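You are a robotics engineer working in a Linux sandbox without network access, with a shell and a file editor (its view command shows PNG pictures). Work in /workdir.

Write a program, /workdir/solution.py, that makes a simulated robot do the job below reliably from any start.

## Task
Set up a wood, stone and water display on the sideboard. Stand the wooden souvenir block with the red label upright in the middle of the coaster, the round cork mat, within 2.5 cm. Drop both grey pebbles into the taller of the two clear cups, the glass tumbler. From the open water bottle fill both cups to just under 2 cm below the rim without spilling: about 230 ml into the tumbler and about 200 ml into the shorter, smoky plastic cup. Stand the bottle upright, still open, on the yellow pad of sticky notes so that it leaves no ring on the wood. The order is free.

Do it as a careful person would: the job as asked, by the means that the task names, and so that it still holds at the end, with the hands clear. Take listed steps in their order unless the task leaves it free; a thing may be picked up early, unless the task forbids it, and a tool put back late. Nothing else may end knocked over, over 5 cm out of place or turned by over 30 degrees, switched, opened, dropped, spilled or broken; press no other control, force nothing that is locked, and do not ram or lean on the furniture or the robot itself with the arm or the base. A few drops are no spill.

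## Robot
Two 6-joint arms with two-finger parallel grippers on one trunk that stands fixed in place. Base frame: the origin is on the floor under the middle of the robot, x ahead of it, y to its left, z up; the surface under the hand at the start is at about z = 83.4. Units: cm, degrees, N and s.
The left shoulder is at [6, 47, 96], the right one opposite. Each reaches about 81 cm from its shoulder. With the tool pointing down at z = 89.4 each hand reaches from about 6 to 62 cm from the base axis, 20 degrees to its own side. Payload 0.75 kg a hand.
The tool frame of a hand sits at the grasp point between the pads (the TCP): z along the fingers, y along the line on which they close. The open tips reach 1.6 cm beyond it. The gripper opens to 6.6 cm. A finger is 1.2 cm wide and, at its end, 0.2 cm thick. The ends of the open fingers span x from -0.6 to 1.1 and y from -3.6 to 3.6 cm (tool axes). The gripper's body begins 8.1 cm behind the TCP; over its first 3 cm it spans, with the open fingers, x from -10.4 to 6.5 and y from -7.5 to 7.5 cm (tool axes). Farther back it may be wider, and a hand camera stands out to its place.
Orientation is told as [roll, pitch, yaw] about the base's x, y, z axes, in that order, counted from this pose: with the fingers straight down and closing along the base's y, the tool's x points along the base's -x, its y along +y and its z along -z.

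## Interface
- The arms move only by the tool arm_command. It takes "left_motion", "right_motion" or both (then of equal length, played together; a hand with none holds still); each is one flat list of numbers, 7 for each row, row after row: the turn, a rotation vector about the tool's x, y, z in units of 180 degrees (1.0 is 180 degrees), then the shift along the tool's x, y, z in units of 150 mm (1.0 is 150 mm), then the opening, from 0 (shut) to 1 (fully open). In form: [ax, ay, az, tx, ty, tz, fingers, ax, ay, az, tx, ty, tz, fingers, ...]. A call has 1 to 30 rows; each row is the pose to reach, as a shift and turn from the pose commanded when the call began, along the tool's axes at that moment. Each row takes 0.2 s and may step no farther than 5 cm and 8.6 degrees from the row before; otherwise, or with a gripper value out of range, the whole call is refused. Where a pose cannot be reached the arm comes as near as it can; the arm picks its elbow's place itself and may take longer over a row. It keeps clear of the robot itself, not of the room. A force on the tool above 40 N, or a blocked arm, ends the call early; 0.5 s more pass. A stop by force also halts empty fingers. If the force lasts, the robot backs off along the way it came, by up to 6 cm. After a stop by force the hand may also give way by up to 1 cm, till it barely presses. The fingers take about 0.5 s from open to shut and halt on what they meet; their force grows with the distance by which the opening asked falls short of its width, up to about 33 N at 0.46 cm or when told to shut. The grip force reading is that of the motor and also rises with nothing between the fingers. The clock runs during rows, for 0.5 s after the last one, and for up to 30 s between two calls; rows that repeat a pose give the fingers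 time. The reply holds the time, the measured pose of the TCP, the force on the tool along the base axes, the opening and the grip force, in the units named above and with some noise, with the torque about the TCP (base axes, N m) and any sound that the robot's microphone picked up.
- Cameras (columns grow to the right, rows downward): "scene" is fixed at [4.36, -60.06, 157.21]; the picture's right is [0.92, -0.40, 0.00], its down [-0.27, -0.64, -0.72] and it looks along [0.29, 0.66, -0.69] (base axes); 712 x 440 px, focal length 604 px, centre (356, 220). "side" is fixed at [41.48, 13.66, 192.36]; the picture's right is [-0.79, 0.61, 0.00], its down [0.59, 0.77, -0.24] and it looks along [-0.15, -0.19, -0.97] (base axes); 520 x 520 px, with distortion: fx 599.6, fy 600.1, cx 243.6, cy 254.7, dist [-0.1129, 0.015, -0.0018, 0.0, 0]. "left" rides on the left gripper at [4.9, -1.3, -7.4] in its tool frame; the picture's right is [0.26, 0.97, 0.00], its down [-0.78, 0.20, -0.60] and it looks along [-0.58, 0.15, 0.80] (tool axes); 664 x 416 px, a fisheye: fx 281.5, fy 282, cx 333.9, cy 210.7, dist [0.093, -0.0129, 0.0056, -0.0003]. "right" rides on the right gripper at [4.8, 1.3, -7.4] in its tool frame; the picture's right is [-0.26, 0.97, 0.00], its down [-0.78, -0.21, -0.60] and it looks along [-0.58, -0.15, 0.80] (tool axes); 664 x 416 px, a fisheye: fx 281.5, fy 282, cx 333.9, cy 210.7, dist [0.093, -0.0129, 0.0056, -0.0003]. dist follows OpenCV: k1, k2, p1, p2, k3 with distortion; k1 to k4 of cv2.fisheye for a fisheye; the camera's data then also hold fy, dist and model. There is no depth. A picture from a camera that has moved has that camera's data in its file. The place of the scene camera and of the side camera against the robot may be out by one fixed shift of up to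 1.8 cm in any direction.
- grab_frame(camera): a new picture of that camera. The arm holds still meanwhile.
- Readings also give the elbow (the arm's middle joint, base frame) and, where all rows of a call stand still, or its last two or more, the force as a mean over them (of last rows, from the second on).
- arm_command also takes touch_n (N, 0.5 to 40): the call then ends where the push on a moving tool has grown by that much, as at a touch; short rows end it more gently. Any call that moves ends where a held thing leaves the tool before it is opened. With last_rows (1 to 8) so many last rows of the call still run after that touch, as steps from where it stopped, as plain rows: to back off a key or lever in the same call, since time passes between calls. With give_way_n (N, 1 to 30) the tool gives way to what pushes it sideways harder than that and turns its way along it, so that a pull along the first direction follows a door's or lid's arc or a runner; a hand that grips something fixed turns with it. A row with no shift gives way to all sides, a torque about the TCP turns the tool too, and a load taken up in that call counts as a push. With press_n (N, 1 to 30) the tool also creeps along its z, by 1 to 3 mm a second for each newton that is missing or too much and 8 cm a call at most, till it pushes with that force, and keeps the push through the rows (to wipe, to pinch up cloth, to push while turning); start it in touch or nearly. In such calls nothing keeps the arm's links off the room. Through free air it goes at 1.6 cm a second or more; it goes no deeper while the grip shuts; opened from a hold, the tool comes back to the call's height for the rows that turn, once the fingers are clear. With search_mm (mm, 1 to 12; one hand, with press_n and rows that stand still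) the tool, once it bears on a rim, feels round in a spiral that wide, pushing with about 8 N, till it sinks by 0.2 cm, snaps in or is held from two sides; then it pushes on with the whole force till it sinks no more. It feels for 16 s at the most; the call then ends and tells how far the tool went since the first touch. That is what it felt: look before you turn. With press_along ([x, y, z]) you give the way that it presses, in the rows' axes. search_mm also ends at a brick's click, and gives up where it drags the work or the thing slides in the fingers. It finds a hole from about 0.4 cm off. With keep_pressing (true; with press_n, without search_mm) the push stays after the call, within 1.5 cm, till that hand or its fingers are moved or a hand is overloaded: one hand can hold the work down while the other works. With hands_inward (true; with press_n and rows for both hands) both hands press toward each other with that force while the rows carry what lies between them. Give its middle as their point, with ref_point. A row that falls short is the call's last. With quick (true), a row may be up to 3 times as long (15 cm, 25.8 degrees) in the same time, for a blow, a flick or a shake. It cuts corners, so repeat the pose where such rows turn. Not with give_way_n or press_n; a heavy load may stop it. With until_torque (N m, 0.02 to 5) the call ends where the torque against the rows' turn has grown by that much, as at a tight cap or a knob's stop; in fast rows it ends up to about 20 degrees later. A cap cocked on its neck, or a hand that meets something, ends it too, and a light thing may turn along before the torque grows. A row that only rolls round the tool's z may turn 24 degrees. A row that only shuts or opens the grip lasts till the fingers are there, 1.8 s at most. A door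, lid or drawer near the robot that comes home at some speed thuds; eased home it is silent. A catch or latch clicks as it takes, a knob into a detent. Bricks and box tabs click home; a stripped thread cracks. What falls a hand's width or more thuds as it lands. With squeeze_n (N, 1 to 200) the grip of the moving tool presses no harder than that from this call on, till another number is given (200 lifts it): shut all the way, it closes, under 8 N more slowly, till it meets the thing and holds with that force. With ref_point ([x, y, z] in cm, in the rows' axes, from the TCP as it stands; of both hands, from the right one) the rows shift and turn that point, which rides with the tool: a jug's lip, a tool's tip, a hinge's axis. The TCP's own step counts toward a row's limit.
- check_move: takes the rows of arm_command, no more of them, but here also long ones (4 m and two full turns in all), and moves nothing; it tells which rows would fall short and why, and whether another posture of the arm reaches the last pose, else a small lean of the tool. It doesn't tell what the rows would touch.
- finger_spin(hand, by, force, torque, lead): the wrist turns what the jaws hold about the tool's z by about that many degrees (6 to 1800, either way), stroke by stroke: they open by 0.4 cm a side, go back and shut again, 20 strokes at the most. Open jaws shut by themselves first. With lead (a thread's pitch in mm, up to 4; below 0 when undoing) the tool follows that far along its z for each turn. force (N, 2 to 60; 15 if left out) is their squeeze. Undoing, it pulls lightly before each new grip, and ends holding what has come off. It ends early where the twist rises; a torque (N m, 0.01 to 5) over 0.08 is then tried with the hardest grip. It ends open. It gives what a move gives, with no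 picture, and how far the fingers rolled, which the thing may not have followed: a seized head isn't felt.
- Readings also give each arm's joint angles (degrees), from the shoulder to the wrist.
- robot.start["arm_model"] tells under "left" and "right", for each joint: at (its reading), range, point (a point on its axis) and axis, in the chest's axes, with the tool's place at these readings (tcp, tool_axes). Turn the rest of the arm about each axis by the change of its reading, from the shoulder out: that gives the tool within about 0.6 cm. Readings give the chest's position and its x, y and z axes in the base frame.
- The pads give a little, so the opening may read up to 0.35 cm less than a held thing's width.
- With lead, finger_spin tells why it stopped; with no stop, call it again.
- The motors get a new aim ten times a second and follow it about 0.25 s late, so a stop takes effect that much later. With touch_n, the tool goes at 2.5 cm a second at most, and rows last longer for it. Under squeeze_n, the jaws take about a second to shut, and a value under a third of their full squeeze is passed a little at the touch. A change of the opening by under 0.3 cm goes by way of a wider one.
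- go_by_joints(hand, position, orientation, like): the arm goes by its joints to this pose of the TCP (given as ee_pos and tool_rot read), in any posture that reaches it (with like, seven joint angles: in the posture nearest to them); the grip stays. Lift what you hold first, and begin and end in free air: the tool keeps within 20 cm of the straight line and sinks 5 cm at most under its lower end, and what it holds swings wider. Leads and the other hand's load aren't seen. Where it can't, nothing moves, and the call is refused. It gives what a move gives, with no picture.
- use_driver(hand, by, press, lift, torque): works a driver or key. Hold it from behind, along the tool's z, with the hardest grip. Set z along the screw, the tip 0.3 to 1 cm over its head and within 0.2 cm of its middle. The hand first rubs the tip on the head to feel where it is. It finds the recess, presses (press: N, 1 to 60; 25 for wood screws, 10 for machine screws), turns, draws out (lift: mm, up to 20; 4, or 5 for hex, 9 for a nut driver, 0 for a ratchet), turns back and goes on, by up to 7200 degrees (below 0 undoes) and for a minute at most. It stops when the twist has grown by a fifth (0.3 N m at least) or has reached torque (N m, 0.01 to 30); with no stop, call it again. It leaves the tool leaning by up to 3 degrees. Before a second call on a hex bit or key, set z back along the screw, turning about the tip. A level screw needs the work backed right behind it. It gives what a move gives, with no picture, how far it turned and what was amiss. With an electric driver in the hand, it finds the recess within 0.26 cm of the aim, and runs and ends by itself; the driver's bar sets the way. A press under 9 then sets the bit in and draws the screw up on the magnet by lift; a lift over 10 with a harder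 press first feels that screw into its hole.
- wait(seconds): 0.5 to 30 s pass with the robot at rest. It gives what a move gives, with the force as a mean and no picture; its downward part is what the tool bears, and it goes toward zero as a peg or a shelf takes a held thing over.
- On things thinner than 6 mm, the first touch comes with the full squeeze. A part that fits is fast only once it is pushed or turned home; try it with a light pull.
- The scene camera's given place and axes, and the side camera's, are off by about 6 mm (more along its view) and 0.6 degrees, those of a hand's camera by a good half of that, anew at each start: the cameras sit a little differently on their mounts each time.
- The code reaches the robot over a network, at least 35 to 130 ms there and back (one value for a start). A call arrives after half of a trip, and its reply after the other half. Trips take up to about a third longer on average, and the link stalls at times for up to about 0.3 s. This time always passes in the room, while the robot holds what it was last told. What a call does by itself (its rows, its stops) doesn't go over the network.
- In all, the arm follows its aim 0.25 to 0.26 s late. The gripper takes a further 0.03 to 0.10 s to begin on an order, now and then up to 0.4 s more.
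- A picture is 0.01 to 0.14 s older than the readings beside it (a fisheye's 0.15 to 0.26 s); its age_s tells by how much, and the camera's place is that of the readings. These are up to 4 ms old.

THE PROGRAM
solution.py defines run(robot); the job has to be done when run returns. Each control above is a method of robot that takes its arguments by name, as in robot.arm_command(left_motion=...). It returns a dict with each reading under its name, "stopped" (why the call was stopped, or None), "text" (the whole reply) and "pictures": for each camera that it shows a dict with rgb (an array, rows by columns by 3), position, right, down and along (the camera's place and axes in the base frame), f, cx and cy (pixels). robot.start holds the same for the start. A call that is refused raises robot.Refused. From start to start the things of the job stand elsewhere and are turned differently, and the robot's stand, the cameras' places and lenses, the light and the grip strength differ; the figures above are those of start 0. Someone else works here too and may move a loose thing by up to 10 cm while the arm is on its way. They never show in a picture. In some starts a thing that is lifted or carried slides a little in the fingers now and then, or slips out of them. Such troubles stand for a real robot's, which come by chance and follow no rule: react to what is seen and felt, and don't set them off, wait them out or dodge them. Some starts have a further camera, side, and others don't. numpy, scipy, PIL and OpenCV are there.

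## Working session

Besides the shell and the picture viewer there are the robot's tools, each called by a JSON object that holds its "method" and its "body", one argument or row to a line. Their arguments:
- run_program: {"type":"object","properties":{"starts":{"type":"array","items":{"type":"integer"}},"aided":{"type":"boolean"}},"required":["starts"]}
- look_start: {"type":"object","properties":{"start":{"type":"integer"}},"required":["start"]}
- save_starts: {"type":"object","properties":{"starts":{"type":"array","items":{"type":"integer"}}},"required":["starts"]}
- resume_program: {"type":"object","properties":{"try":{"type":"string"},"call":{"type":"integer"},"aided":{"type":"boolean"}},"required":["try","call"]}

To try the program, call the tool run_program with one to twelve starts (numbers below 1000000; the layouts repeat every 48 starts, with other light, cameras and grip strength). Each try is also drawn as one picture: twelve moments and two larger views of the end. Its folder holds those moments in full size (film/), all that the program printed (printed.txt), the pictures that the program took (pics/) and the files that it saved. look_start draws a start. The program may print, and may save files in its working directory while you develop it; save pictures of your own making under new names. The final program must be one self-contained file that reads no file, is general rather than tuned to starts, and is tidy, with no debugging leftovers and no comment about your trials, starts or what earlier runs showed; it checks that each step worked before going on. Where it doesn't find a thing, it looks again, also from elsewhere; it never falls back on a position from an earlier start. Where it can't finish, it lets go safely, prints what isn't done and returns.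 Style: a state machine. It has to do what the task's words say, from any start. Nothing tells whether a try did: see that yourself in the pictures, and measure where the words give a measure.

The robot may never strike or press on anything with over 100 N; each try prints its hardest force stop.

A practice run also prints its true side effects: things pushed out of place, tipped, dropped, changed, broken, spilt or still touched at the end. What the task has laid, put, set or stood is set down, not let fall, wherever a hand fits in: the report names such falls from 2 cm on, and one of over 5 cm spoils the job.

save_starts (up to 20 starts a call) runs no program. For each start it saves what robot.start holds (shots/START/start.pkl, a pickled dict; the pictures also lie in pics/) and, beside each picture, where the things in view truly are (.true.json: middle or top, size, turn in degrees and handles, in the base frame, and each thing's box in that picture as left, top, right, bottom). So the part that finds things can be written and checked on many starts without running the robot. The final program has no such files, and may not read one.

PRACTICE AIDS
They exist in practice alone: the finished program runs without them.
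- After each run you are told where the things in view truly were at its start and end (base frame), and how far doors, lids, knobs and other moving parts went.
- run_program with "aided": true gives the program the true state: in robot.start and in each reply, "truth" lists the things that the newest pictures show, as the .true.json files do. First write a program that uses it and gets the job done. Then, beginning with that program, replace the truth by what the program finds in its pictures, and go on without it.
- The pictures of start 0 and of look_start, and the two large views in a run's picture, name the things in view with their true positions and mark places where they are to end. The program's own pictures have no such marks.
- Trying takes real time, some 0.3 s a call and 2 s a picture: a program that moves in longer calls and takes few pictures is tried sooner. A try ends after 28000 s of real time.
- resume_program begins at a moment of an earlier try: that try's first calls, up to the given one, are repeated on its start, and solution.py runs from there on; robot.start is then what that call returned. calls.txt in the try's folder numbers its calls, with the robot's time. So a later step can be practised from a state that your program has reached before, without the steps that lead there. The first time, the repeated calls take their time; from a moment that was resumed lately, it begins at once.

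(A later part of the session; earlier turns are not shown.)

```bash
cd /workdir; ls; wc -l src/*.py dev/wrap.py
```

```text
build.sh
dev
pics
runs
shots
solution.py
src
start0
v
    85 src/00_head.py
   155 src/10_view.py
    45 src/20_arm.py
   108 src/30_calib.py
   215 src/40_shapes.py
   174 src/50_plan.py
    97 src/55_scene.py
   270 src/60_hand.py
   145 src/70_choose.py
   123 src/80_water.py
   411 src/90_job.py
   107 dev/wrap.py
  1935 total
```

```bash
cd /workdir; cat src/90_job.py
```

```text
# ---------------------------------------------------------------- the job

# Poses high over the sideboard: x, y and z of the TCP, and the tool's heading and dip.
HOMES = {"left": (24, 44, 117, 0, 85), "right": (26, -46, 117, 0, 85)}
SURVEYS = (
    {"right": [(28, -46, 116, 0, 85), (28, -30, 116, 0, 85), (28, -14, 116, 0, 85), (26, -3, 113, 10, 78),
               (36, -13, 114, 0, 85), (37, -26, 115, 0, 88), (37, -42, 115, 0, 88)],
     "left": [(26, 30, 116, 0, 85), (26, 14, 116, 0, 85), (26, 3, 113, -10, 78)]},
    {"right": [(20, -38, 113, 15, 80), (20, -20, 113, 0, 80), (31, -9, 113, -30, 85), (35, -34, 113, 30, 85)],
     "left": [(20, 22, 113, 0, 80), (20, 5, 113, -20, 80), (31, 9, 113, -30, 85)]},
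)
PATIENCE = 5
HOVER = 3.5
# Each task's wording, the thing that it moves and the thing that it needs for that.
TASKS = {"block": ("stand the block on the coaster", "block", "coaster"),
         "pebble 1": ("drop one pebble into the tumbler", "pebble 1", "tumbler"),
         "pebble 2": ("drop the other pebble into the tumbler", "pebble 2", "tumbler"),
         "tumbler": ("fill the tumbler", "bottle", "tumbler"),
         "cup": ("fill the plastic cup", "bottle", "cup"),
         "bottle": ("stand the bottle on the pad", "bottle", "pad")}
# The point of a thing that is to stand on the middle of its support, and how far off it may be.
ANCHORS = {"block": (BLOCK_ANCHOR, 1.6), "bottle": (np.zeros(3), 1.2)}


def pose_of(values):
    return np.array(values[:3], float), tool_axes(*values[3:])


class Job:
    """A state machine: each state is a method that returns the next one."""

    def __init__(self, robot):
        self.robot = robot
        self.left, self.right = self.hands = Hand(robot, "left"), Hand(robot, "right")
        self.scene, self.water = Scene(), Water()
        self.views, self.surveys = [], list(SURVEYS)
        self.tasks, self.task, self.doubted = list(TASKS), None, None
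        self.failures = dict.fromkeys([None, *TASKS], 0)
        self.pour_way = self.gauge = None

    def run(self):
        state = self.survey
        while state:
            try:
                state = state()
            except (Trouble, self.robot.Refused) as trouble:
                print(f"Trouble: {trouble}.")
                self.failures[self.task] += 1
                state = self.recover if self.failures[self.task] < 2 * PATIENCE else None
        for task in self.tasks:
            print(f"Not done: {TASKS[task][0]}.")

    # -------------------------------------------------------- means that the states share

    def other(self, hand):
        return self.left if hand is self.right else self.right

    def holder_of(self, name):
        return next((hand for hand in self.hands if hand.load == name), None)

    def standing(self, *without):
        """The places of the things that no hand holds."""
        return self.scene.without(self.left.load, self.right.load, *without)

    def obstacles(self, hand, *without):
        return Obstacles(self.standing(*without), self.other(hand).room, self.doubted)

    def go_home(self, hand):
        home = inverse(hand.side, *pose_of(HOMES[hand.side]), 1)[0]
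        if not hand.load and np.abs(hand.target - home).max() > 0.15:
            hand.travel(home, self.obstacles(hand))

    def uncovered(self, view, name):
        """A view for finding a thing, without what may lie over it or is being carried."""
        flat = SHAPES[kind_of(name)].middle[2] < 1
        for cover in LOAD_BALLS:
            holder = self.holder_of(cover)
            if cover != name and (holder or (flat and cover in self.scene.places)):
                view = view.hiding(cover, *(holder.held_pose() if holder else self.scene.frame(cover)))
        return view

    def find(self, name, tries=(0, 13, 13, 20, 30)):
        """Look for a thing from one place after another, each time within a reach. Tells whether it was found."""
        views = []
        for reach in tries:
            options = [(viewpoint(hand, name, self.standing() | {name: self.scene.places[name]}, self.other(hand).room,
                                  [70, 60, 80, 50, 40], [30, 36, 42, 49, 55], [view.camera.place for view in views],
                                  self.doubted), hand) for hand in self.hands if hand.load not in LOAD_BALLS]
            choice, hand = min(options, key=lambda option: option[0].cost)
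            if not hand.load:
                hand.set_fingers(FULL_OPENING)
            hand.travel(choice.or_trouble(f"look for the {name}").joints[0], self.obstacles(hand))
            views.append(self.uncovered(hand.look(), name))
            if reach and self.scene.refind(name, views, reach, unturned=len(views) < 4):
                return True
        return False

    def confirm(self, name, view, within=2.0):
        """A thing's origin and axes in a view. It is trouble if it is not where the move was planned for."""
        seen = self.scene.spot(name, self.uncovered(view, name))
        if seen is None or flat_distance(seen[0], self.scene.places[name]) > within:
            self.doubted = name
            raise Trouble(f"the {name} is not where it was")
        self.scene.put(name, *seen)
        return seen

    def watch_pose(self, hand, name, room):
        """A pose from which a hand sees a thing while the other arm fills a room."""
        return viewpoint(hand, name, self.standing(), np.vstack([room, self.other(hand).room]),
                         [52, 45, 60, 36], [22, 26, 30, 35, 40, 46, 52])

    def post(self, hand, choice, name):
        hand.set_fingers(FULL_OPENING)
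        hand.travel(choice.or_trouble(f"watch the {name}").joints[0], self.obstacles(hand))

    def hover(self, hand, choice):
        """Bring the held thing over its support, with the other hand watching. Gives that hand's view."""
        watcher, support = self.other(hand), SUPPORTS[hand.load][0]
        self.post(watcher, self.watch_pose(watcher, support, Body(hand.side, FULL_OPENING).room(choice.joints)), support)
        hand.carry(choice.places[0] + HOVER * UP, choice.axes[0], self.obstacles(hand), step=2.0, swing=5.0)
        hand.settle(0.4)
        return watcher.look()

    def set_down(self, hand, origin, axes, way_out):
        """Stand the held thing at a pose, let go and leave by steps from there."""
        name, (place, tool) = hand.load, hand.tool_for(origin, axes)
        hand.touch_down(place, tool, 2.4)
        self.scene.put(name, *hand.held_pose())
        hand.way_out = [(hand.pose[0] + step, tool) for step in way_out]
        hand.release(FULL_OPENING if name in LOAD_BALLS else PEBBLE_OPENING)
        hand.back_out()

    def tip(self, tilt, swing):
        """Tilt the bottle over the cup, and reckon what runs out meanwhile."""
        hand, name = self.right, self.task
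        tilts = np.linspace(tilt_of(hand.goal[1] @ hand.grip[1]), tilt, 8)[1:]
        before, then = hand.tilt, hand.time
        hand.catch_up(0.5)
        hand.follow(hand.solve(*pouring_poses(hand.grip, name, self.scene.places[name], self.pour_way, tilts)), swing=swing)
        self.water.run(name, (before, hand.tilt), hand.time - then)

    # -------------------------------------------------------- states that look and decide

    def survey(self):
        """Photograph the sideboard from above with both hands, calibrate the arms and find the things."""
        self.views = self.views or [hand.view_of(self.robot.start["pictures"][hand.side]) for hand in self.hands]
        poses = self.surveys.pop(0)
        for hand in (self.right, self.left):
            for values in poses[hand.side]:
                hand.line(*pose_of(values))
                self.views.append(hand.look())
            hand.line(*pose_of(HOMES[hand.side]))
        for hand, offsets in zip(self.hands, calibrate_arms(self.views).values()):
            hand.target, hand.offsets = hand.target + offsets - hand.offsets, offsets
        self.scene.survey(self.views)
        missing = [name for name in NEEDED if name not in self.scene.places]
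        if missing:
            print(f"Not seen: {', '.join(missing)}.")
        return self.survey if missing and self.surveys else self.choose

    def choose(self):
        """Take up the next task that is open and has not failed too often."""
        self.task = next((task for task in self.tasks if self.failures[task] < PATIENCE
                          and all(name in self.scene.places for name in TASKS[task][1:])), None)
        thing = self.task and TASKS[self.task][1]
        if any(hand.load not in (None, thing) for hand in self.hands):
            self.task = None
            return self.put_back
        if not self.task:
            return self.finish
        if not self.holder_of(thing):
            return {"block": self.pick_block, "pebble": self.pick_pebble, "bottle": self.pick_bottle}[kind_of(thing)]
        return {"block": self.place_block, "pebble": self.drop_pebble, "tumbler": self.aim_bottle,
                "cup": self.aim_bottle, "bottle": self.place_bottle}[kind_of(self.task)]

    def recover(self):
        """Come to a safe pose after trouble, and look for what is not where it was thought to be."""
        for hand in self.hands:
            if hand.load and not hand.holds:
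                self.doubted, hand.way_out = hand.load, []
                self.scene.put(hand.load, *hand.held_pose())
                hand.release(FULL_OPENING)
            if hand.load == "bottle" and hand.tilt > POUR_TILTS[0] + 5 and self.task in RIMS:
                self.tip(POUR_TILTS[0], 6.0)
            if not hand.load and hand.opening == 0:
                hand.set_fingers(PEBBLE_OPENING if kind_of(self.task or "block") == "pebble" else FULL_OPENING)
            hand.back_out()
            if self.doubted or hand.halted:
                hand.rise(29.0 if self.doubted == "bottle" else 22.0, Obstacles(self.standing(self.doubted),
                                                                               self.other(hand).room))
            if hand.halted and hand.load not in LOAD_BALLS:
                hand.take_posture(hand.target)
        if self.doubted and self.failures[self.task] < PATIENCE:
            if not self.find(self.doubted):
                raise Trouble(f"the {self.doubted} is not to be seen")
        self.doubted = None
        return self.survey if self.surveys and not self.scene.places else self.choose

    def check_stand(self):
        """See that the thing that was set down stands on the middle of its support."""
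        name = self.task
        support, (anchor, tolerance) = SUPPORTS[name][0], ANCHORS[name]
        if not self.find(name):
            raise Trouble(f"the {name} is not to be seen")
        origin, axes = self.scene.frame(name)
        if flat_distance(origin + axes @ anchor, self.scene.places[support]) > tolerance:
            raise Trouble(f"the {name} is not in the middle of the {support}")
        self.tasks.remove(name)
        return self.choose

    def put_back(self):
        """Return a held thing whose task is given up to where it was taken from."""
        hand = self.left if self.left.load else self.right
        frame = self.scene.frame(hand.load)
        place, tool = hand.tool_for(*frame)
        self.go_home(self.other(hand))
        hand.carry(place + HOVER * UP, tool, self.obstacles(hand), step=2.0, swing=5.0)
        self.set_down(hand, *frame, [back - place for back, _ in hand.way_in])
        return self.choose

    def finish(self):
        for hand in self.hands:
            self.go_home(hand)

    # -------------------------------------------------------- the block

    def pick_block(self):
        pose, spot = self.scene.places["block"], on_table(self.scene.places["coaster"], COASTER_HEIGHT)
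        obstacles = Obstacles(self.scene.without("block", "coaster"))
        choice, hand = min(((block_pick(hand, pose, spot, obstacles), hand) for hand in self.hands),
                           key=lambda option: option[0].cost)
        choice.or_trouble("grasp the block")
        self.go_home(self.other(hand))
        hand.set_fingers(FULL_OPENING)
        hand.travel(choice.joints[0], self.obstacles(hand))
        origin, axes = self.confirm("block", hand.look())
        place, tool, width, _ = (column[choice.values] for column in block_grasps(self.scene.places["block"]))
        place = place + (origin[2] - TABLE) * UP
        hand.way_out = [(place - STAND_OFF * tool[:, 2], tool)]
        for back in (STAND_OFF / 2, 0.0):
            hand.line(place - back * tool[:, 2], tool, step=1.5)
            hand.settle()
        hand.grasp("block", origin, axes, (width - 0.7, width + 0.7), 200)
        hand.shift(HOVER * UP, step=1.0)
        hand.settle(0.5)
        return self.place_block

    def place_block(self):
        hand = self.holder_of("block")
        yaw = np.radians(heading_of(hand.held_pose()[1][:, 0]))
        choice = block_set_down(hand, hand.grip, on_table(self.scene.places["coaster"], COASTER_HEIGHT), yaw,
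                                Obstacles(self.standing("coaster")), (hand.bend,)).or_trouble("set the block down")
        view = self.hover(hand, choice)
        hand.check_grip(view)
        middle, axes = self.confirm("coaster", view)[0] + COASTER_HEIGHT * UP, about(2, choice.values)
        self.set_down(hand, middle - axes @ BLOCK_ANCHOR, axes, choice.places[1:] - choice.places[0])
        return self.check_stand

    # -------------------------------------------------------- the pebbles

    def pick_pebble(self):
        hand, name = self.right, self.task
        choice = pebble_pick(hand, self.scene.places[name], Obstacles(self.scene.without(name)))
        if choice.cost > 30 and "bottle" in self.tasks and self.failures["bottle"] < PATIENCE and "pad" in self.scene.places:
            if pebble_pick(hand, self.scene.places[name], Obstacles(self.scene.without(name, "bottle"))).cost < 30:
                self.tasks.sort(key=lambda task: task != "bottle")
                return self.choose
        choice.or_trouble("grasp the pebble")
        self.go_home(self.left)
        hand.set_fingers(PEBBLE_OPENING)
        hand.travel(choice.joints[0], self.obstacles(hand))
        tool = choice.axes[0]
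        origin, axes = self.confirm(name, hand.look())
        place = origin - tool @ [0.45, 0, 1.6] + 0.3 * np.hypot(*tool[:2, 2]) * UP
        hand.way_out = [(place - STAND_OFF * tool[:, 2], tool)]
        hand.line(place + UP - 2.5 * tool[:, 2], tool, step=1.5)
        hand.settle(0.3, 2)
        hand.touch_down(place, tool, 0.8)
        hand.grasp(name, origin, axes, (1.0, 3.2), 20)
        hand.shift(UP, step=0.8)
        hand.line(*hand.way_in[0], step=1.5)
        return self.drop_pebble

    def drop_pebble(self):
        hand, name = self.right, self.task
        self.go_home(self.left)
        choice = pebble_drop(hand, self.scene.places["tumbler"], self.obstacles(hand, "tumbler"))
        hand.travel(choice.or_trouble("reach into the tumbler").joints[0], self.obstacles(hand))
        origin, tool = self.confirm("tumbler", hand.look())[0], choice.axes[0]
        place = origin + (TUMBLER_RIM[0] - 0.8) * UP - tool @ [0.45, 0, 0]
        hand.way_out = [(place - STAND_OFF * tool[:, 2], tool)]
        hand.line(place - 3.5 * tool[:, 2], tool, step=1.5)
        hand.settle()
        hand.line(place, step=1.0)
        hand.settle(0.3)
        hand.release(hand.held_width + 1.0)
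        self.scene.put(name, origin, np.eye(3))
        hand.back_out()
        return self.check_pebble

    def check_pebble(self):
        """See the pebble in the tumbler, or else make sure that it does not lie beside it."""
        name = self.task
        due = 3 - sum(kind_of(task) == "pebble" for task in self.tasks)
        if self.scene.pebbles_inside(self.right.look()) < due and self.find(name, (0, 0, 13)):
            raise Trouble("the pebble fell beside the tumbler")
        del self.scene.places[name]
        self.tasks.remove(name)
        return self.choose

    # -------------------------------------------------------- the bottle

    def bottle_pick(self):
        """The grasp that suits the bottle's place and all that is still to be done with it."""
        places, obstacles, options = self.scene.places, Obstacles(self.scene.without("bottle")), []
        for dip, bend in itertools.product((10, 20), (1, -1)):
            grip = bottle_grip(dip)
            choice = bottle_stand(grip, self.scene.frame("bottle")[0], obstacles, bend)
            later = [pour_choice(grip, name, places[name], obstacles, bend).cost
                     for name in RIMS if name in self.tasks and name in places]
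            if "pad" in places:
                later.append(bottle_stand(grip, on_table(places["pad"], PAD_HEIGHT), obstacles, bend).cost)
            options.append((2 * choice.cost + sum(later), choice))
        return min(options, key=lambda option: option[0])[1].or_trouble("grasp the bottle")

    def pick_bottle(self):
        """The fingers hardly span the bottle, so they come in at its cone and slide down."""
        hand, choice = self.right, self.bottle_pick()
        self.go_home(self.left)
        hand.set_fingers(FULL_OPENING)
        hand.travel(choice.joints[-1], self.obstacles(hand))
        tool = choice.axes[0]
        for height in (CONE_HEIGHT, 14.5):
            origin, axes = self.confirm("bottle", hand.look())
            cone = origin + CONE_HEIGHT * axes[:, 2]
            hand.way_out = [(cone, tool), (cone + choice.places[2] - choice.places[1], tool)]
            hand.line(origin + height * axes[:, 2], tool, step=1.2)
            hand.settle(0.12)
        hand.line(origin + GRASP_HEIGHT * axes[:, 2], step=0.5)
        hand.settle(0.2, 2)
        if "bottle" not in self.tasks:
            self.tasks.append("bottle")
        axes = axes @ about(2, choice.values - self.scene.places["bottle"][2])
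        self.scene.put("bottle", origin, axes)
        hand.grasp("bottle", origin, axes, (5.4, 6.4), 200)
        hand.shift(HOVER * UP, step=0.8)
        hand.settle(0.5)
        return self.choose

    def aim_bottle(self):
        """Bring the bottle's lip over a cup, from a side that leaves the other hand a good view of the level."""
        hand, name, others = self.right, self.task, self.standing()
        hand.check_grip(hand.look())
        options = []
        for _ in range(4):
            ways = [choice.values[0] for choice, _ in options]
            choice = pour_choice(hand.grip, name, others[name], Obstacles(others), hand.bend, ways)
            options.append((choice, self.watch_pose(self.left, name, hand.body.room(choice.joints[[0, 2, 4, 5]]))))
        choice, eye = min(options, key=lambda option: option[0].cost + option[1].cost)
        self.pour_way = choice.or_trouble(f"pour into the {name}").values
        self.post(self.left, eye, name)
        self.confirm(name, self.left.look())
        hand.carry(choice.places[0], choice.axes[0], self.obstacles(hand), step=1.5, swing=3.5)
        hand.settle(0.4)
        hand.check_grip(hand.look())
        view = self.left.look()
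        self.gauge = Gauge(name, view, *self.confirm(name, view))
        self.water.doubt_tilt()
        return self.pour

    def pour(self):
        """Keep a thin stream running, which dwindles as the level nears its mark."""
        hand, name, water = self.right, self.task, self.water
        self.tip(max(water.tilt_for(1.5) - 2, POUR_TILTS[0]), 3.0)
        for count in range(1, 61):
            missing = water.missing(name)
            if missing < 3:
                break
            self.tip(min(water.tilt_for(np.clip(missing / 3, 5.5, 15)), hand.tilt + 2.5), 8.0)
            if count % (3 if missing > 70 else 2) == 0 and water.running(name) and water.missing(name) > 8:
                water.weigh(name, self.gauge.levels, self.gauge.scores(self.left.look(still=False)), calm=False)
        self.tip(hand.tilt - 14, 8.0)
        if water.missing(name) > 10:
            raise Trouble(f"the {name} does not fill")
        return self.check_level

    def check_level(self):
        """Read the level once the water is calm, and top the cup up if it is short."""
        self.right.rest(1.5)
        self.water.weigh(self.task, self.gauge.levels, self.gauge.scores(self.left.look(still=False)), calm=True)
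        if self.water.missing(self.task) > 7 and self.failures[self.task] < PATIENCE - 1:
            self.failures[self.task] += 1
            return self.pour
        self.tip(POUR_TILTS[0], 4.0)
        self.tasks.remove(self.task)
        return self.choose

    def place_bottle(self):
        """The watching hand is far from the pad, so its view counts less than the earlier ones."""
        hand, known = self.right, on_table(self.scene.places["pad"], PAD_HEIGHT)
        choice = bottle_stand(hand.grip, known, Obstacles(self.standing()), hand.bend)
        seen = self.confirm("pad", self.hover(hand, choice.or_trouble("stand the bottle on the pad")), 1.4)[0]
        middle = known + 0.25 * (seen - known) * [1, 1, 0]
        self.scene.places["pad"][:2] = middle[:2]
        hand.check_grip(hand.look())
        self.set_down(hand, middle, about(2, choice.values), choice.places[1:] - choice.places[0])
        return self.check_stand


def run(robot):
    Job(robot).run()
```

{"method": "run_program", "body": {
  "starts": [104,105,106,107]
}}

```text
start 104: the program ran to its end; ended at 379 s after 287 calls; force stops 0; side effects: none; picture: runs/011_start104/film.png
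truly, at the start (base frame, cm): wooden souvenir block middle [33.1, 13.3, 89.7], turned -90.0 degrees; coaster top [33.1, 26.7, 84.0], turned -82.0 degrees; pebble middle [28.9, -23.4, 84.1], turned 23.0 degrees; tumbler middle [35.2, -12.6, 88.0], turned -94.0 degrees; pebble middle [40.5, -23.8, 84.1], turned 162.0 degrees; water bottle middle [38.5, -41.3, 94.1], turned 105.0 degrees; clear pen cup middle [52.9, -7.7, 87.2], turned -80.0 degrees; sticky notes middle [51.8, -23.3, 83.9], turned -21.0 degrees; model ship middle [45.2, 58.0, 103.6], turned -90.0 degrees; forest picture block middle [39.5, 49.7, 87.4], turned -90.0 degrees; coaster middle [33.1, 26.7, 83.7], turned -82.0 degrees; keepsake chest lid middle [50.4, 19.9, 95.4], turned to -0.0 degrees (shut 0.0, open 92.0); camera middle [48.5, 15.5, 101.1], turned -90.0 degrees; lid middle [47.0, -39.9, 84.1], turned -90.0 degrees; brass trophy middle [50.0, 4.2, 93.1], turned -90.0 degrees; keepsake chest middle [50.7, 19.9, 89.0], turned -90.0 degrees
truly, at the end (base frame, cm): wooden souvenir block middle [32.7, 25.4, 90.3], turned -89.0 degrees; coaster top [33.2, 26.6, 84.0], turned -82.0 degrees; pebble middle [36.2, -13.3, 85.2], turned 51.0 degrees; tumbler middle [35.2, -12.6, 88.0], turned -94.0 degrees; pebble middle [35.4, -11.2, 85.3], turned 171.0 degrees; water bottle middle [51.6, -22.6, 95.1], turned 129.0 degrees; clear pen cup middle [52.9, -7.7, 87.2], turned -80.0 degrees; sticky notes middle [51.8, -23.3, 83.9], turned -21.0 degrees; model ship middle [45.2, 58.0, 103.6], turned -90.0 degrees; forest picture block middle [39.5, 49.7, 87.4], turned -90.0 degrees; right light bar button middle [52.2, -59.3, 95.6], slid to -0.0 (shut 0.0, open 0.3); coaster middle [33.2, 26.6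, 83.7], turned -82.0 degrees; lid middle [47.0, -39.9, 84.1], turned -90.0 degrees; camera middle [48.5, 15.5, 101.1], turned -90.0 degrees; keepsake chest lid middle [50.4, 19.9, 95.4], turned to -0.0 degrees (shut 0.0, open 92.0)
truly, parts that move: keepsake chest lid turns from 0 (shut) to 92 (open) degrees: -0 at the start, -0 to -0 on the way, -0 at the end; right light bar button slides from 0 (shut) to 3 (open) mm: -0 at the start, -0 to -0 on the way, -0 at the end; keepsake chest drawer slides from 0 (shut) to 90 (open) mm: 0 at the start, 0 to 0 on the way, 0 at the end; sideboard drawer slides from 0 (shut) to 195 (open) mm: 0 at the start, 0 to 0 on the way, 0 at the end

start 105: the program ran to its end; ended at 468 s after 366 calls; force stops 7, the hardest at 54 N; side effects: none; picture: runs/011_start105/film.png
truly, at the start (base frame, cm): wooden souvenir block middle [37.5, -13.1, 89.7], turned -90.0 degrees; coaster top [35.0, 7.7, 84.0], turned 14.0 degrees; pebble middle [34.4, -38.9, 84.1], turned -105.0 degrees; tumbler middle [35.6, -25.5, 88.0], turned -17.0 degrees; pebble middle [30.0, -33.7, 84.1], turned -54.0 degrees; water bottle middle [45.1, -45.5, 94.1], turned -9.0 degrees; clear pen cup middle [49.4, -18.5, 87.2], turned 96.0 degrees; sticky notes middle [53.7, -29.6, 83.9], turned -109.0 degrees; model ship middle [45.3, 58.0, 103.6], turned -90.0 degrees; forest picture block middle [39.5, 49.7, 87.4], turned -90.0 degrees; right light bar button middle [52.2, -59.3, 95.6], slid to -0.0 (shut 0.0, open 0.3); lid middle [47.0, -52.5, 84.1], turned -90.0 degrees; brass trophy middle [50.0, -8.4, 93.1], turned -90.0 degrees
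truly, at the end (base frame, cm): wooden souvenir block middle [34.2, 7.7, 90.3], turned -105.0 degrees; coaster top [35.2, 8.2, 84.0], turned 14.0 degrees; pebble middle [35.8, -27.5, 85.2], turned 134.0 degrees; tumbler middle [35.6, -25.5, 88.0], turned -17.0 degrees; pebble middle [30.0, -33.7, 84.1], turned -54.0 degrees; water bottle middle [53.5, -29.5, 95.1], turned 57.0 degrees; clear pen cup middle [49.4, -18.5, 87.2], turned 96.0 degrees; sticky notes middle [53.7, -29.6, 83.9], turned -109.0 degrees; model ship middle [45.3, 58.0, 103.6], turned -90.0 degrees; forest picture block middle [39.5, 49.7, 87.4], turned -90.0 degrees; right light bar button middle [52.2, -59.3, 95.6], slid to -0.0 (shut 0.0, open 0.3); lid middle [47.0, -52.5, 84.1], turned -90.0 degrees
truly, parts that move: right light bar button slides from 0 (shut) to 3 (open) mm: -0 at the start, -0 to -0 on the way, -0 at the end; keepsake chest lid turns from 0 (shut) to 92 (open) degrees: -0 at the start, -0 to -0 on the way, -0 at the end; keepsake chest drawer slides from 0 (shut) to 90 (open) mm: 0 at the start, 0 to 0 on the way, 0 at the end; sideboard drawer slides from 0 (shut) to 195 (open) mm: 0 at the start, 0 to 0 on the way, 0 at the end
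Trouble: the right arm stopped: stopped in row 1 (right hand): the force on the tool passed its limit at 54 N (the readings are from after the stop); the commanded pose is now the measured one.
Trouble: the right arm stopped: stopped in row 1 (right hand): the force on the tool passed its limit at 43 N (the readings are from after the stop); the commanded pose is now the measured one.
Trouble: the right arm stopped: stopped in row 1 (right hand): the force on the tool passed its limit at 47 N (the readings are from after the stop); the commanded pose is now the measured one.
Trouble: the right arm stopped: stopped in row 1 (right hand): the force on the tool passed its limit at 49 N (the readings are from after the stop); the commanded pose is now the measured one.
Trouble: the right arm stopped: stopped in row 1 (right hand): the force on the tool passed its limit at 47 N (the readings are from after the stop); the commanded pose is now the measured one.
Trouble: the right arm stopped: stopped in row 1 (right hand): the force on the tool passed its limit at 44 N (the readings are from after the stop); the commanded pose is now the measured one.
Trouble: the right arm stopped: stopped in row 1 (right hand): the force on the tool passed its limit at 43 N (the readings are from after the stop); the commanded pose is now the measured one.
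Trouble: the right arm stopped: stopped in row 7 (right hand): the held thing left the tool; the commanded pose is now the measured one.
Not done: drop one pebble into the tumbler.

start 106: the program ran to its end; ended at 28 s after 22 calls; force stops 2, the hardest at 40 N; side effects: none; picture: runs/011_start106/film.png
truly, at the start (base frame, cm): wooden souvenir block middle [37.5, -1.9, 89.7], turned -90.0 degrees; coaster top [32.1, 28.0, 84.0], turned 77.0 degrees; pebble middle [36.8, -23.6, 84.1], turned -139.0 degrees; tumbler middle [30.5, -13.9, 88.0], turned -165.0 degrees; pebble middle [41.4, -14.5, 84.1], turned -114.0 degrees; water bottle middle [39.4, -30.5, 94.1], turned 5.0 degrees; clear pen cup middle [50.2, -7.1, 87.2], turned -135.0 degrees; sticky notes middle [52.2, -32.3, 83.9], turned -72.0 degrees; camera middle [48.5, 14.2, 101.1], turned -90.0 degrees; keepsake chest lid middle [50.4, 18.6, 95.4], turned to -0.0 degrees (shut 0.0, open 92.0); brass trophy middle [50.0, 2.9, 93.1], turned -90.0 degrees; right light bar button middle [52.2, -49.3, 95.6], slid to -0.0 (shut 0.0, open 0.3); lid middle [47.0, -41.2, 84.1], turned -90.0 degrees; keepsake chest middle [50.7, 18.6, 89.0], turned -90.0 degrees; keepsake chest drawer middle [48.6, 18.6, 85.7], slid to 0.0 (shut 0.0, open 9.0); coaster middle [32.1, 28.0, 83.7], turned 77.0 degrees
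truly, at the end (base frame, cm): wooden souvenir block middle [37.5, -1.9, 89.7], turned -90.0 degrees; coaster top [32.1, 28.0, 84.0], turned 77.0 degrees; pebble middle [36.8, -23.6, 84.1], turned -139.0 degrees; tumbler middle [30.5, -13.9, 88.0], turned -165.0 degrees; pebble middle [41.4, -14.5, 84.1], turned -114.0 degrees; water bottle middle [39.4, -30.5, 94.1], turned 5.0 degrees; clear pen cup middle [50.2, -7.1, 87.2], turned -135.0 degrees; sticky notes middle [52.2, -32.3, 83.9], turned -72.0 degrees; right light bar button middle [52.2, -49.3, 95.6], slid to -0.0 (shut 0.0, open 0.3); model ship middle [45.3, 68.0, 103.6], turned -90.0 degrees; forest picture block middle [39.5, 59.7, 87.4], turned -90.0 degrees; coaster middle [32.1, 28.0, 83.7], turned 77.0 degrees; lid middle [47.0, -41.2, 84.1], turned -90.0 degrees; keepsake chest lid middle [50.4, 18.6, 95.4], turned to -0.0 degrees (shut 0.0, open 92.0); camera middle [48.5, 14.2, 101.1], turned -90.0 degrees
truly, parts that move: keepsake chest lid turns from 0 (shut) to 92 (open) degrees: -0 at the start, -0 to -0 on the way, -0 at the end; right light bar button slides from 0 (shut) to 3 (open) mm: -0 at the start, -0 to -0 on the way, -0 at the end; keepsake chest drawer slides from 0 (shut) to 90 (open) mm: 0 at the start, 0 to 0 on the way, 0 at the end; sideboard drawer slides from 0 (shut) to 195 (open) mm: 0 at the start, 0 to 0 on the way, 0 at the end
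Trouble: the right arm stopped: stopped in row 4 (right hand): the force on the tool passed its limit at 40 N (the readings are from after the stop) (hand on the other arm); the commanded pose is now the measured one.
Trouble: the right arm stopped: stopped in row 1 (right hand): the force on the tool passed its limit at 40 N (the readings are from after the stop) (hand on the other arm); the commanded pose is now the measured one.
Not done: stand the block on the coaster.
Not done: drop one pebble into the tumbler.
Not done: drop the other pebble into the tumbler.
Not done: fill the tumbler.
Not done: fill the plastic cup.
Not done: stand the bottle on the pad.

start 107: the program ran to its end; ended at 332 s after 284 calls; force stops 0; side effects: none; picture: runs/011_start107/film.png
truly, at the start (base frame, cm): wooden souvenir block middle [30.3, 13.5, 89.7], turned -90.0 degrees; coaster top [36.1, 34.3, 84.0], turned -3.0 degrees; pebble middle [30.8, -11.6, 84.1], turned 144.0 degrees; tumbler middle [34.0, 0.5, 88.0], turned -90.0 degrees; pebble middle [34.2, -17.6, 84.1], turned 37.0 degrees; water bottle middle [41.0, -18.5, 94.1], turned -90.0 degrees; clear pen cup middle [48.1, -2.3, 87.2], turned -156.0 degrees; sticky notes middle [49.7, -17.7, 83.9], turned 172.0 degrees; camera middle [48.5, 27.9, 101.1], turned -90.0 degrees; brass trophy middle [50.0, 16.6, 93.1], turned -90.0 degrees; keepsake chest lid middle [50.4, 32.3, 95.4], turned to -0.0 degrees (shut 0.0, open 92.0); lid middle [47.0, -27.5, 84.1], turned -90.0 degrees; coaster middle [36.1, 34.3, 83.7], turned -3.0 degrees; sideboard drawer middle [39.1, 15.8, 73.6], slid to 0.0 (shut 0.0, open 19.5); keepsake chest middle [50.7, 32.3, 89.0], turned -90.0 degrees; keepsake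 chest drawer middle [48.6, 32.3, 85.7], slid to 0.0 (shut 0.0, open 9.0)
truly, at the end (base frame, cm): wooden souvenir block middle [35.9, 33.5, 90.3], turned -74.0 degrees; coaster top [36.2, 34.3, 84.0], turned -2.0 degrees; tumbler middle [34.0, 0.5, 88.0], turned -90.0 degrees; pebble middle [33.2, 1.0, 85.3], turned -134.0 degrees; water bottle middle [49.6, -17.9, 95.1], turned -79.0 degrees; clear pen cup middle [48.1, -2.3, 87.2], turned -156.0 degrees; sticky notes middle [49.7, -17.7, 83.9], turned 172.0 degrees; right light bar button middle [52.2, -49.3, 95.6], slid to -0.0 (shut 0.0, open 0.3); camera middle [48.5, 27.9, 101.1], turned -90.0 degrees; model ship middle [45.3, 68.0, 103.6], turned -90.0 degrees; keepsake chest lid middle [50.4, 32.3, 95.4], turned to -0.0 degrees (shut 0.0, open 92.0); coaster middle [36.2, 34.3, 83.7], turned -2.0 degrees; forest picture block middle [39.5, 59.7, 87.4], turned -90.0 degrees; keepsake chest middle [50.7, 32.3, 89.0], turned -90.0 degrees; keepsake chest drawer middle [48.6, 32.3, 85.7], slid to 0.0 (shut 0.0, open 9.0); lid middle [47.0, -27.5, 84.1], turned -90.0 degrees
truly, parts that move: keepsake chest lid turns from 0 (shut) to 92 (open) degrees: -0 at the start, -0 to -0 on the way, -0 at the end; sideboard drawer slides from 0 (shut) to 195 (open) mm: 0 at the start, 0 to 0 on the way, 0 at the end; keepsake chest drawer slides from 0 (shut) to 90 (open) mm: 0 at the start, 0 to 0 on the way, 0 at the end; right light bar button slides from 0 (shut) to 3 (open) mm: -0 at the start, -0 to -0 on the way, -0 at the end
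```

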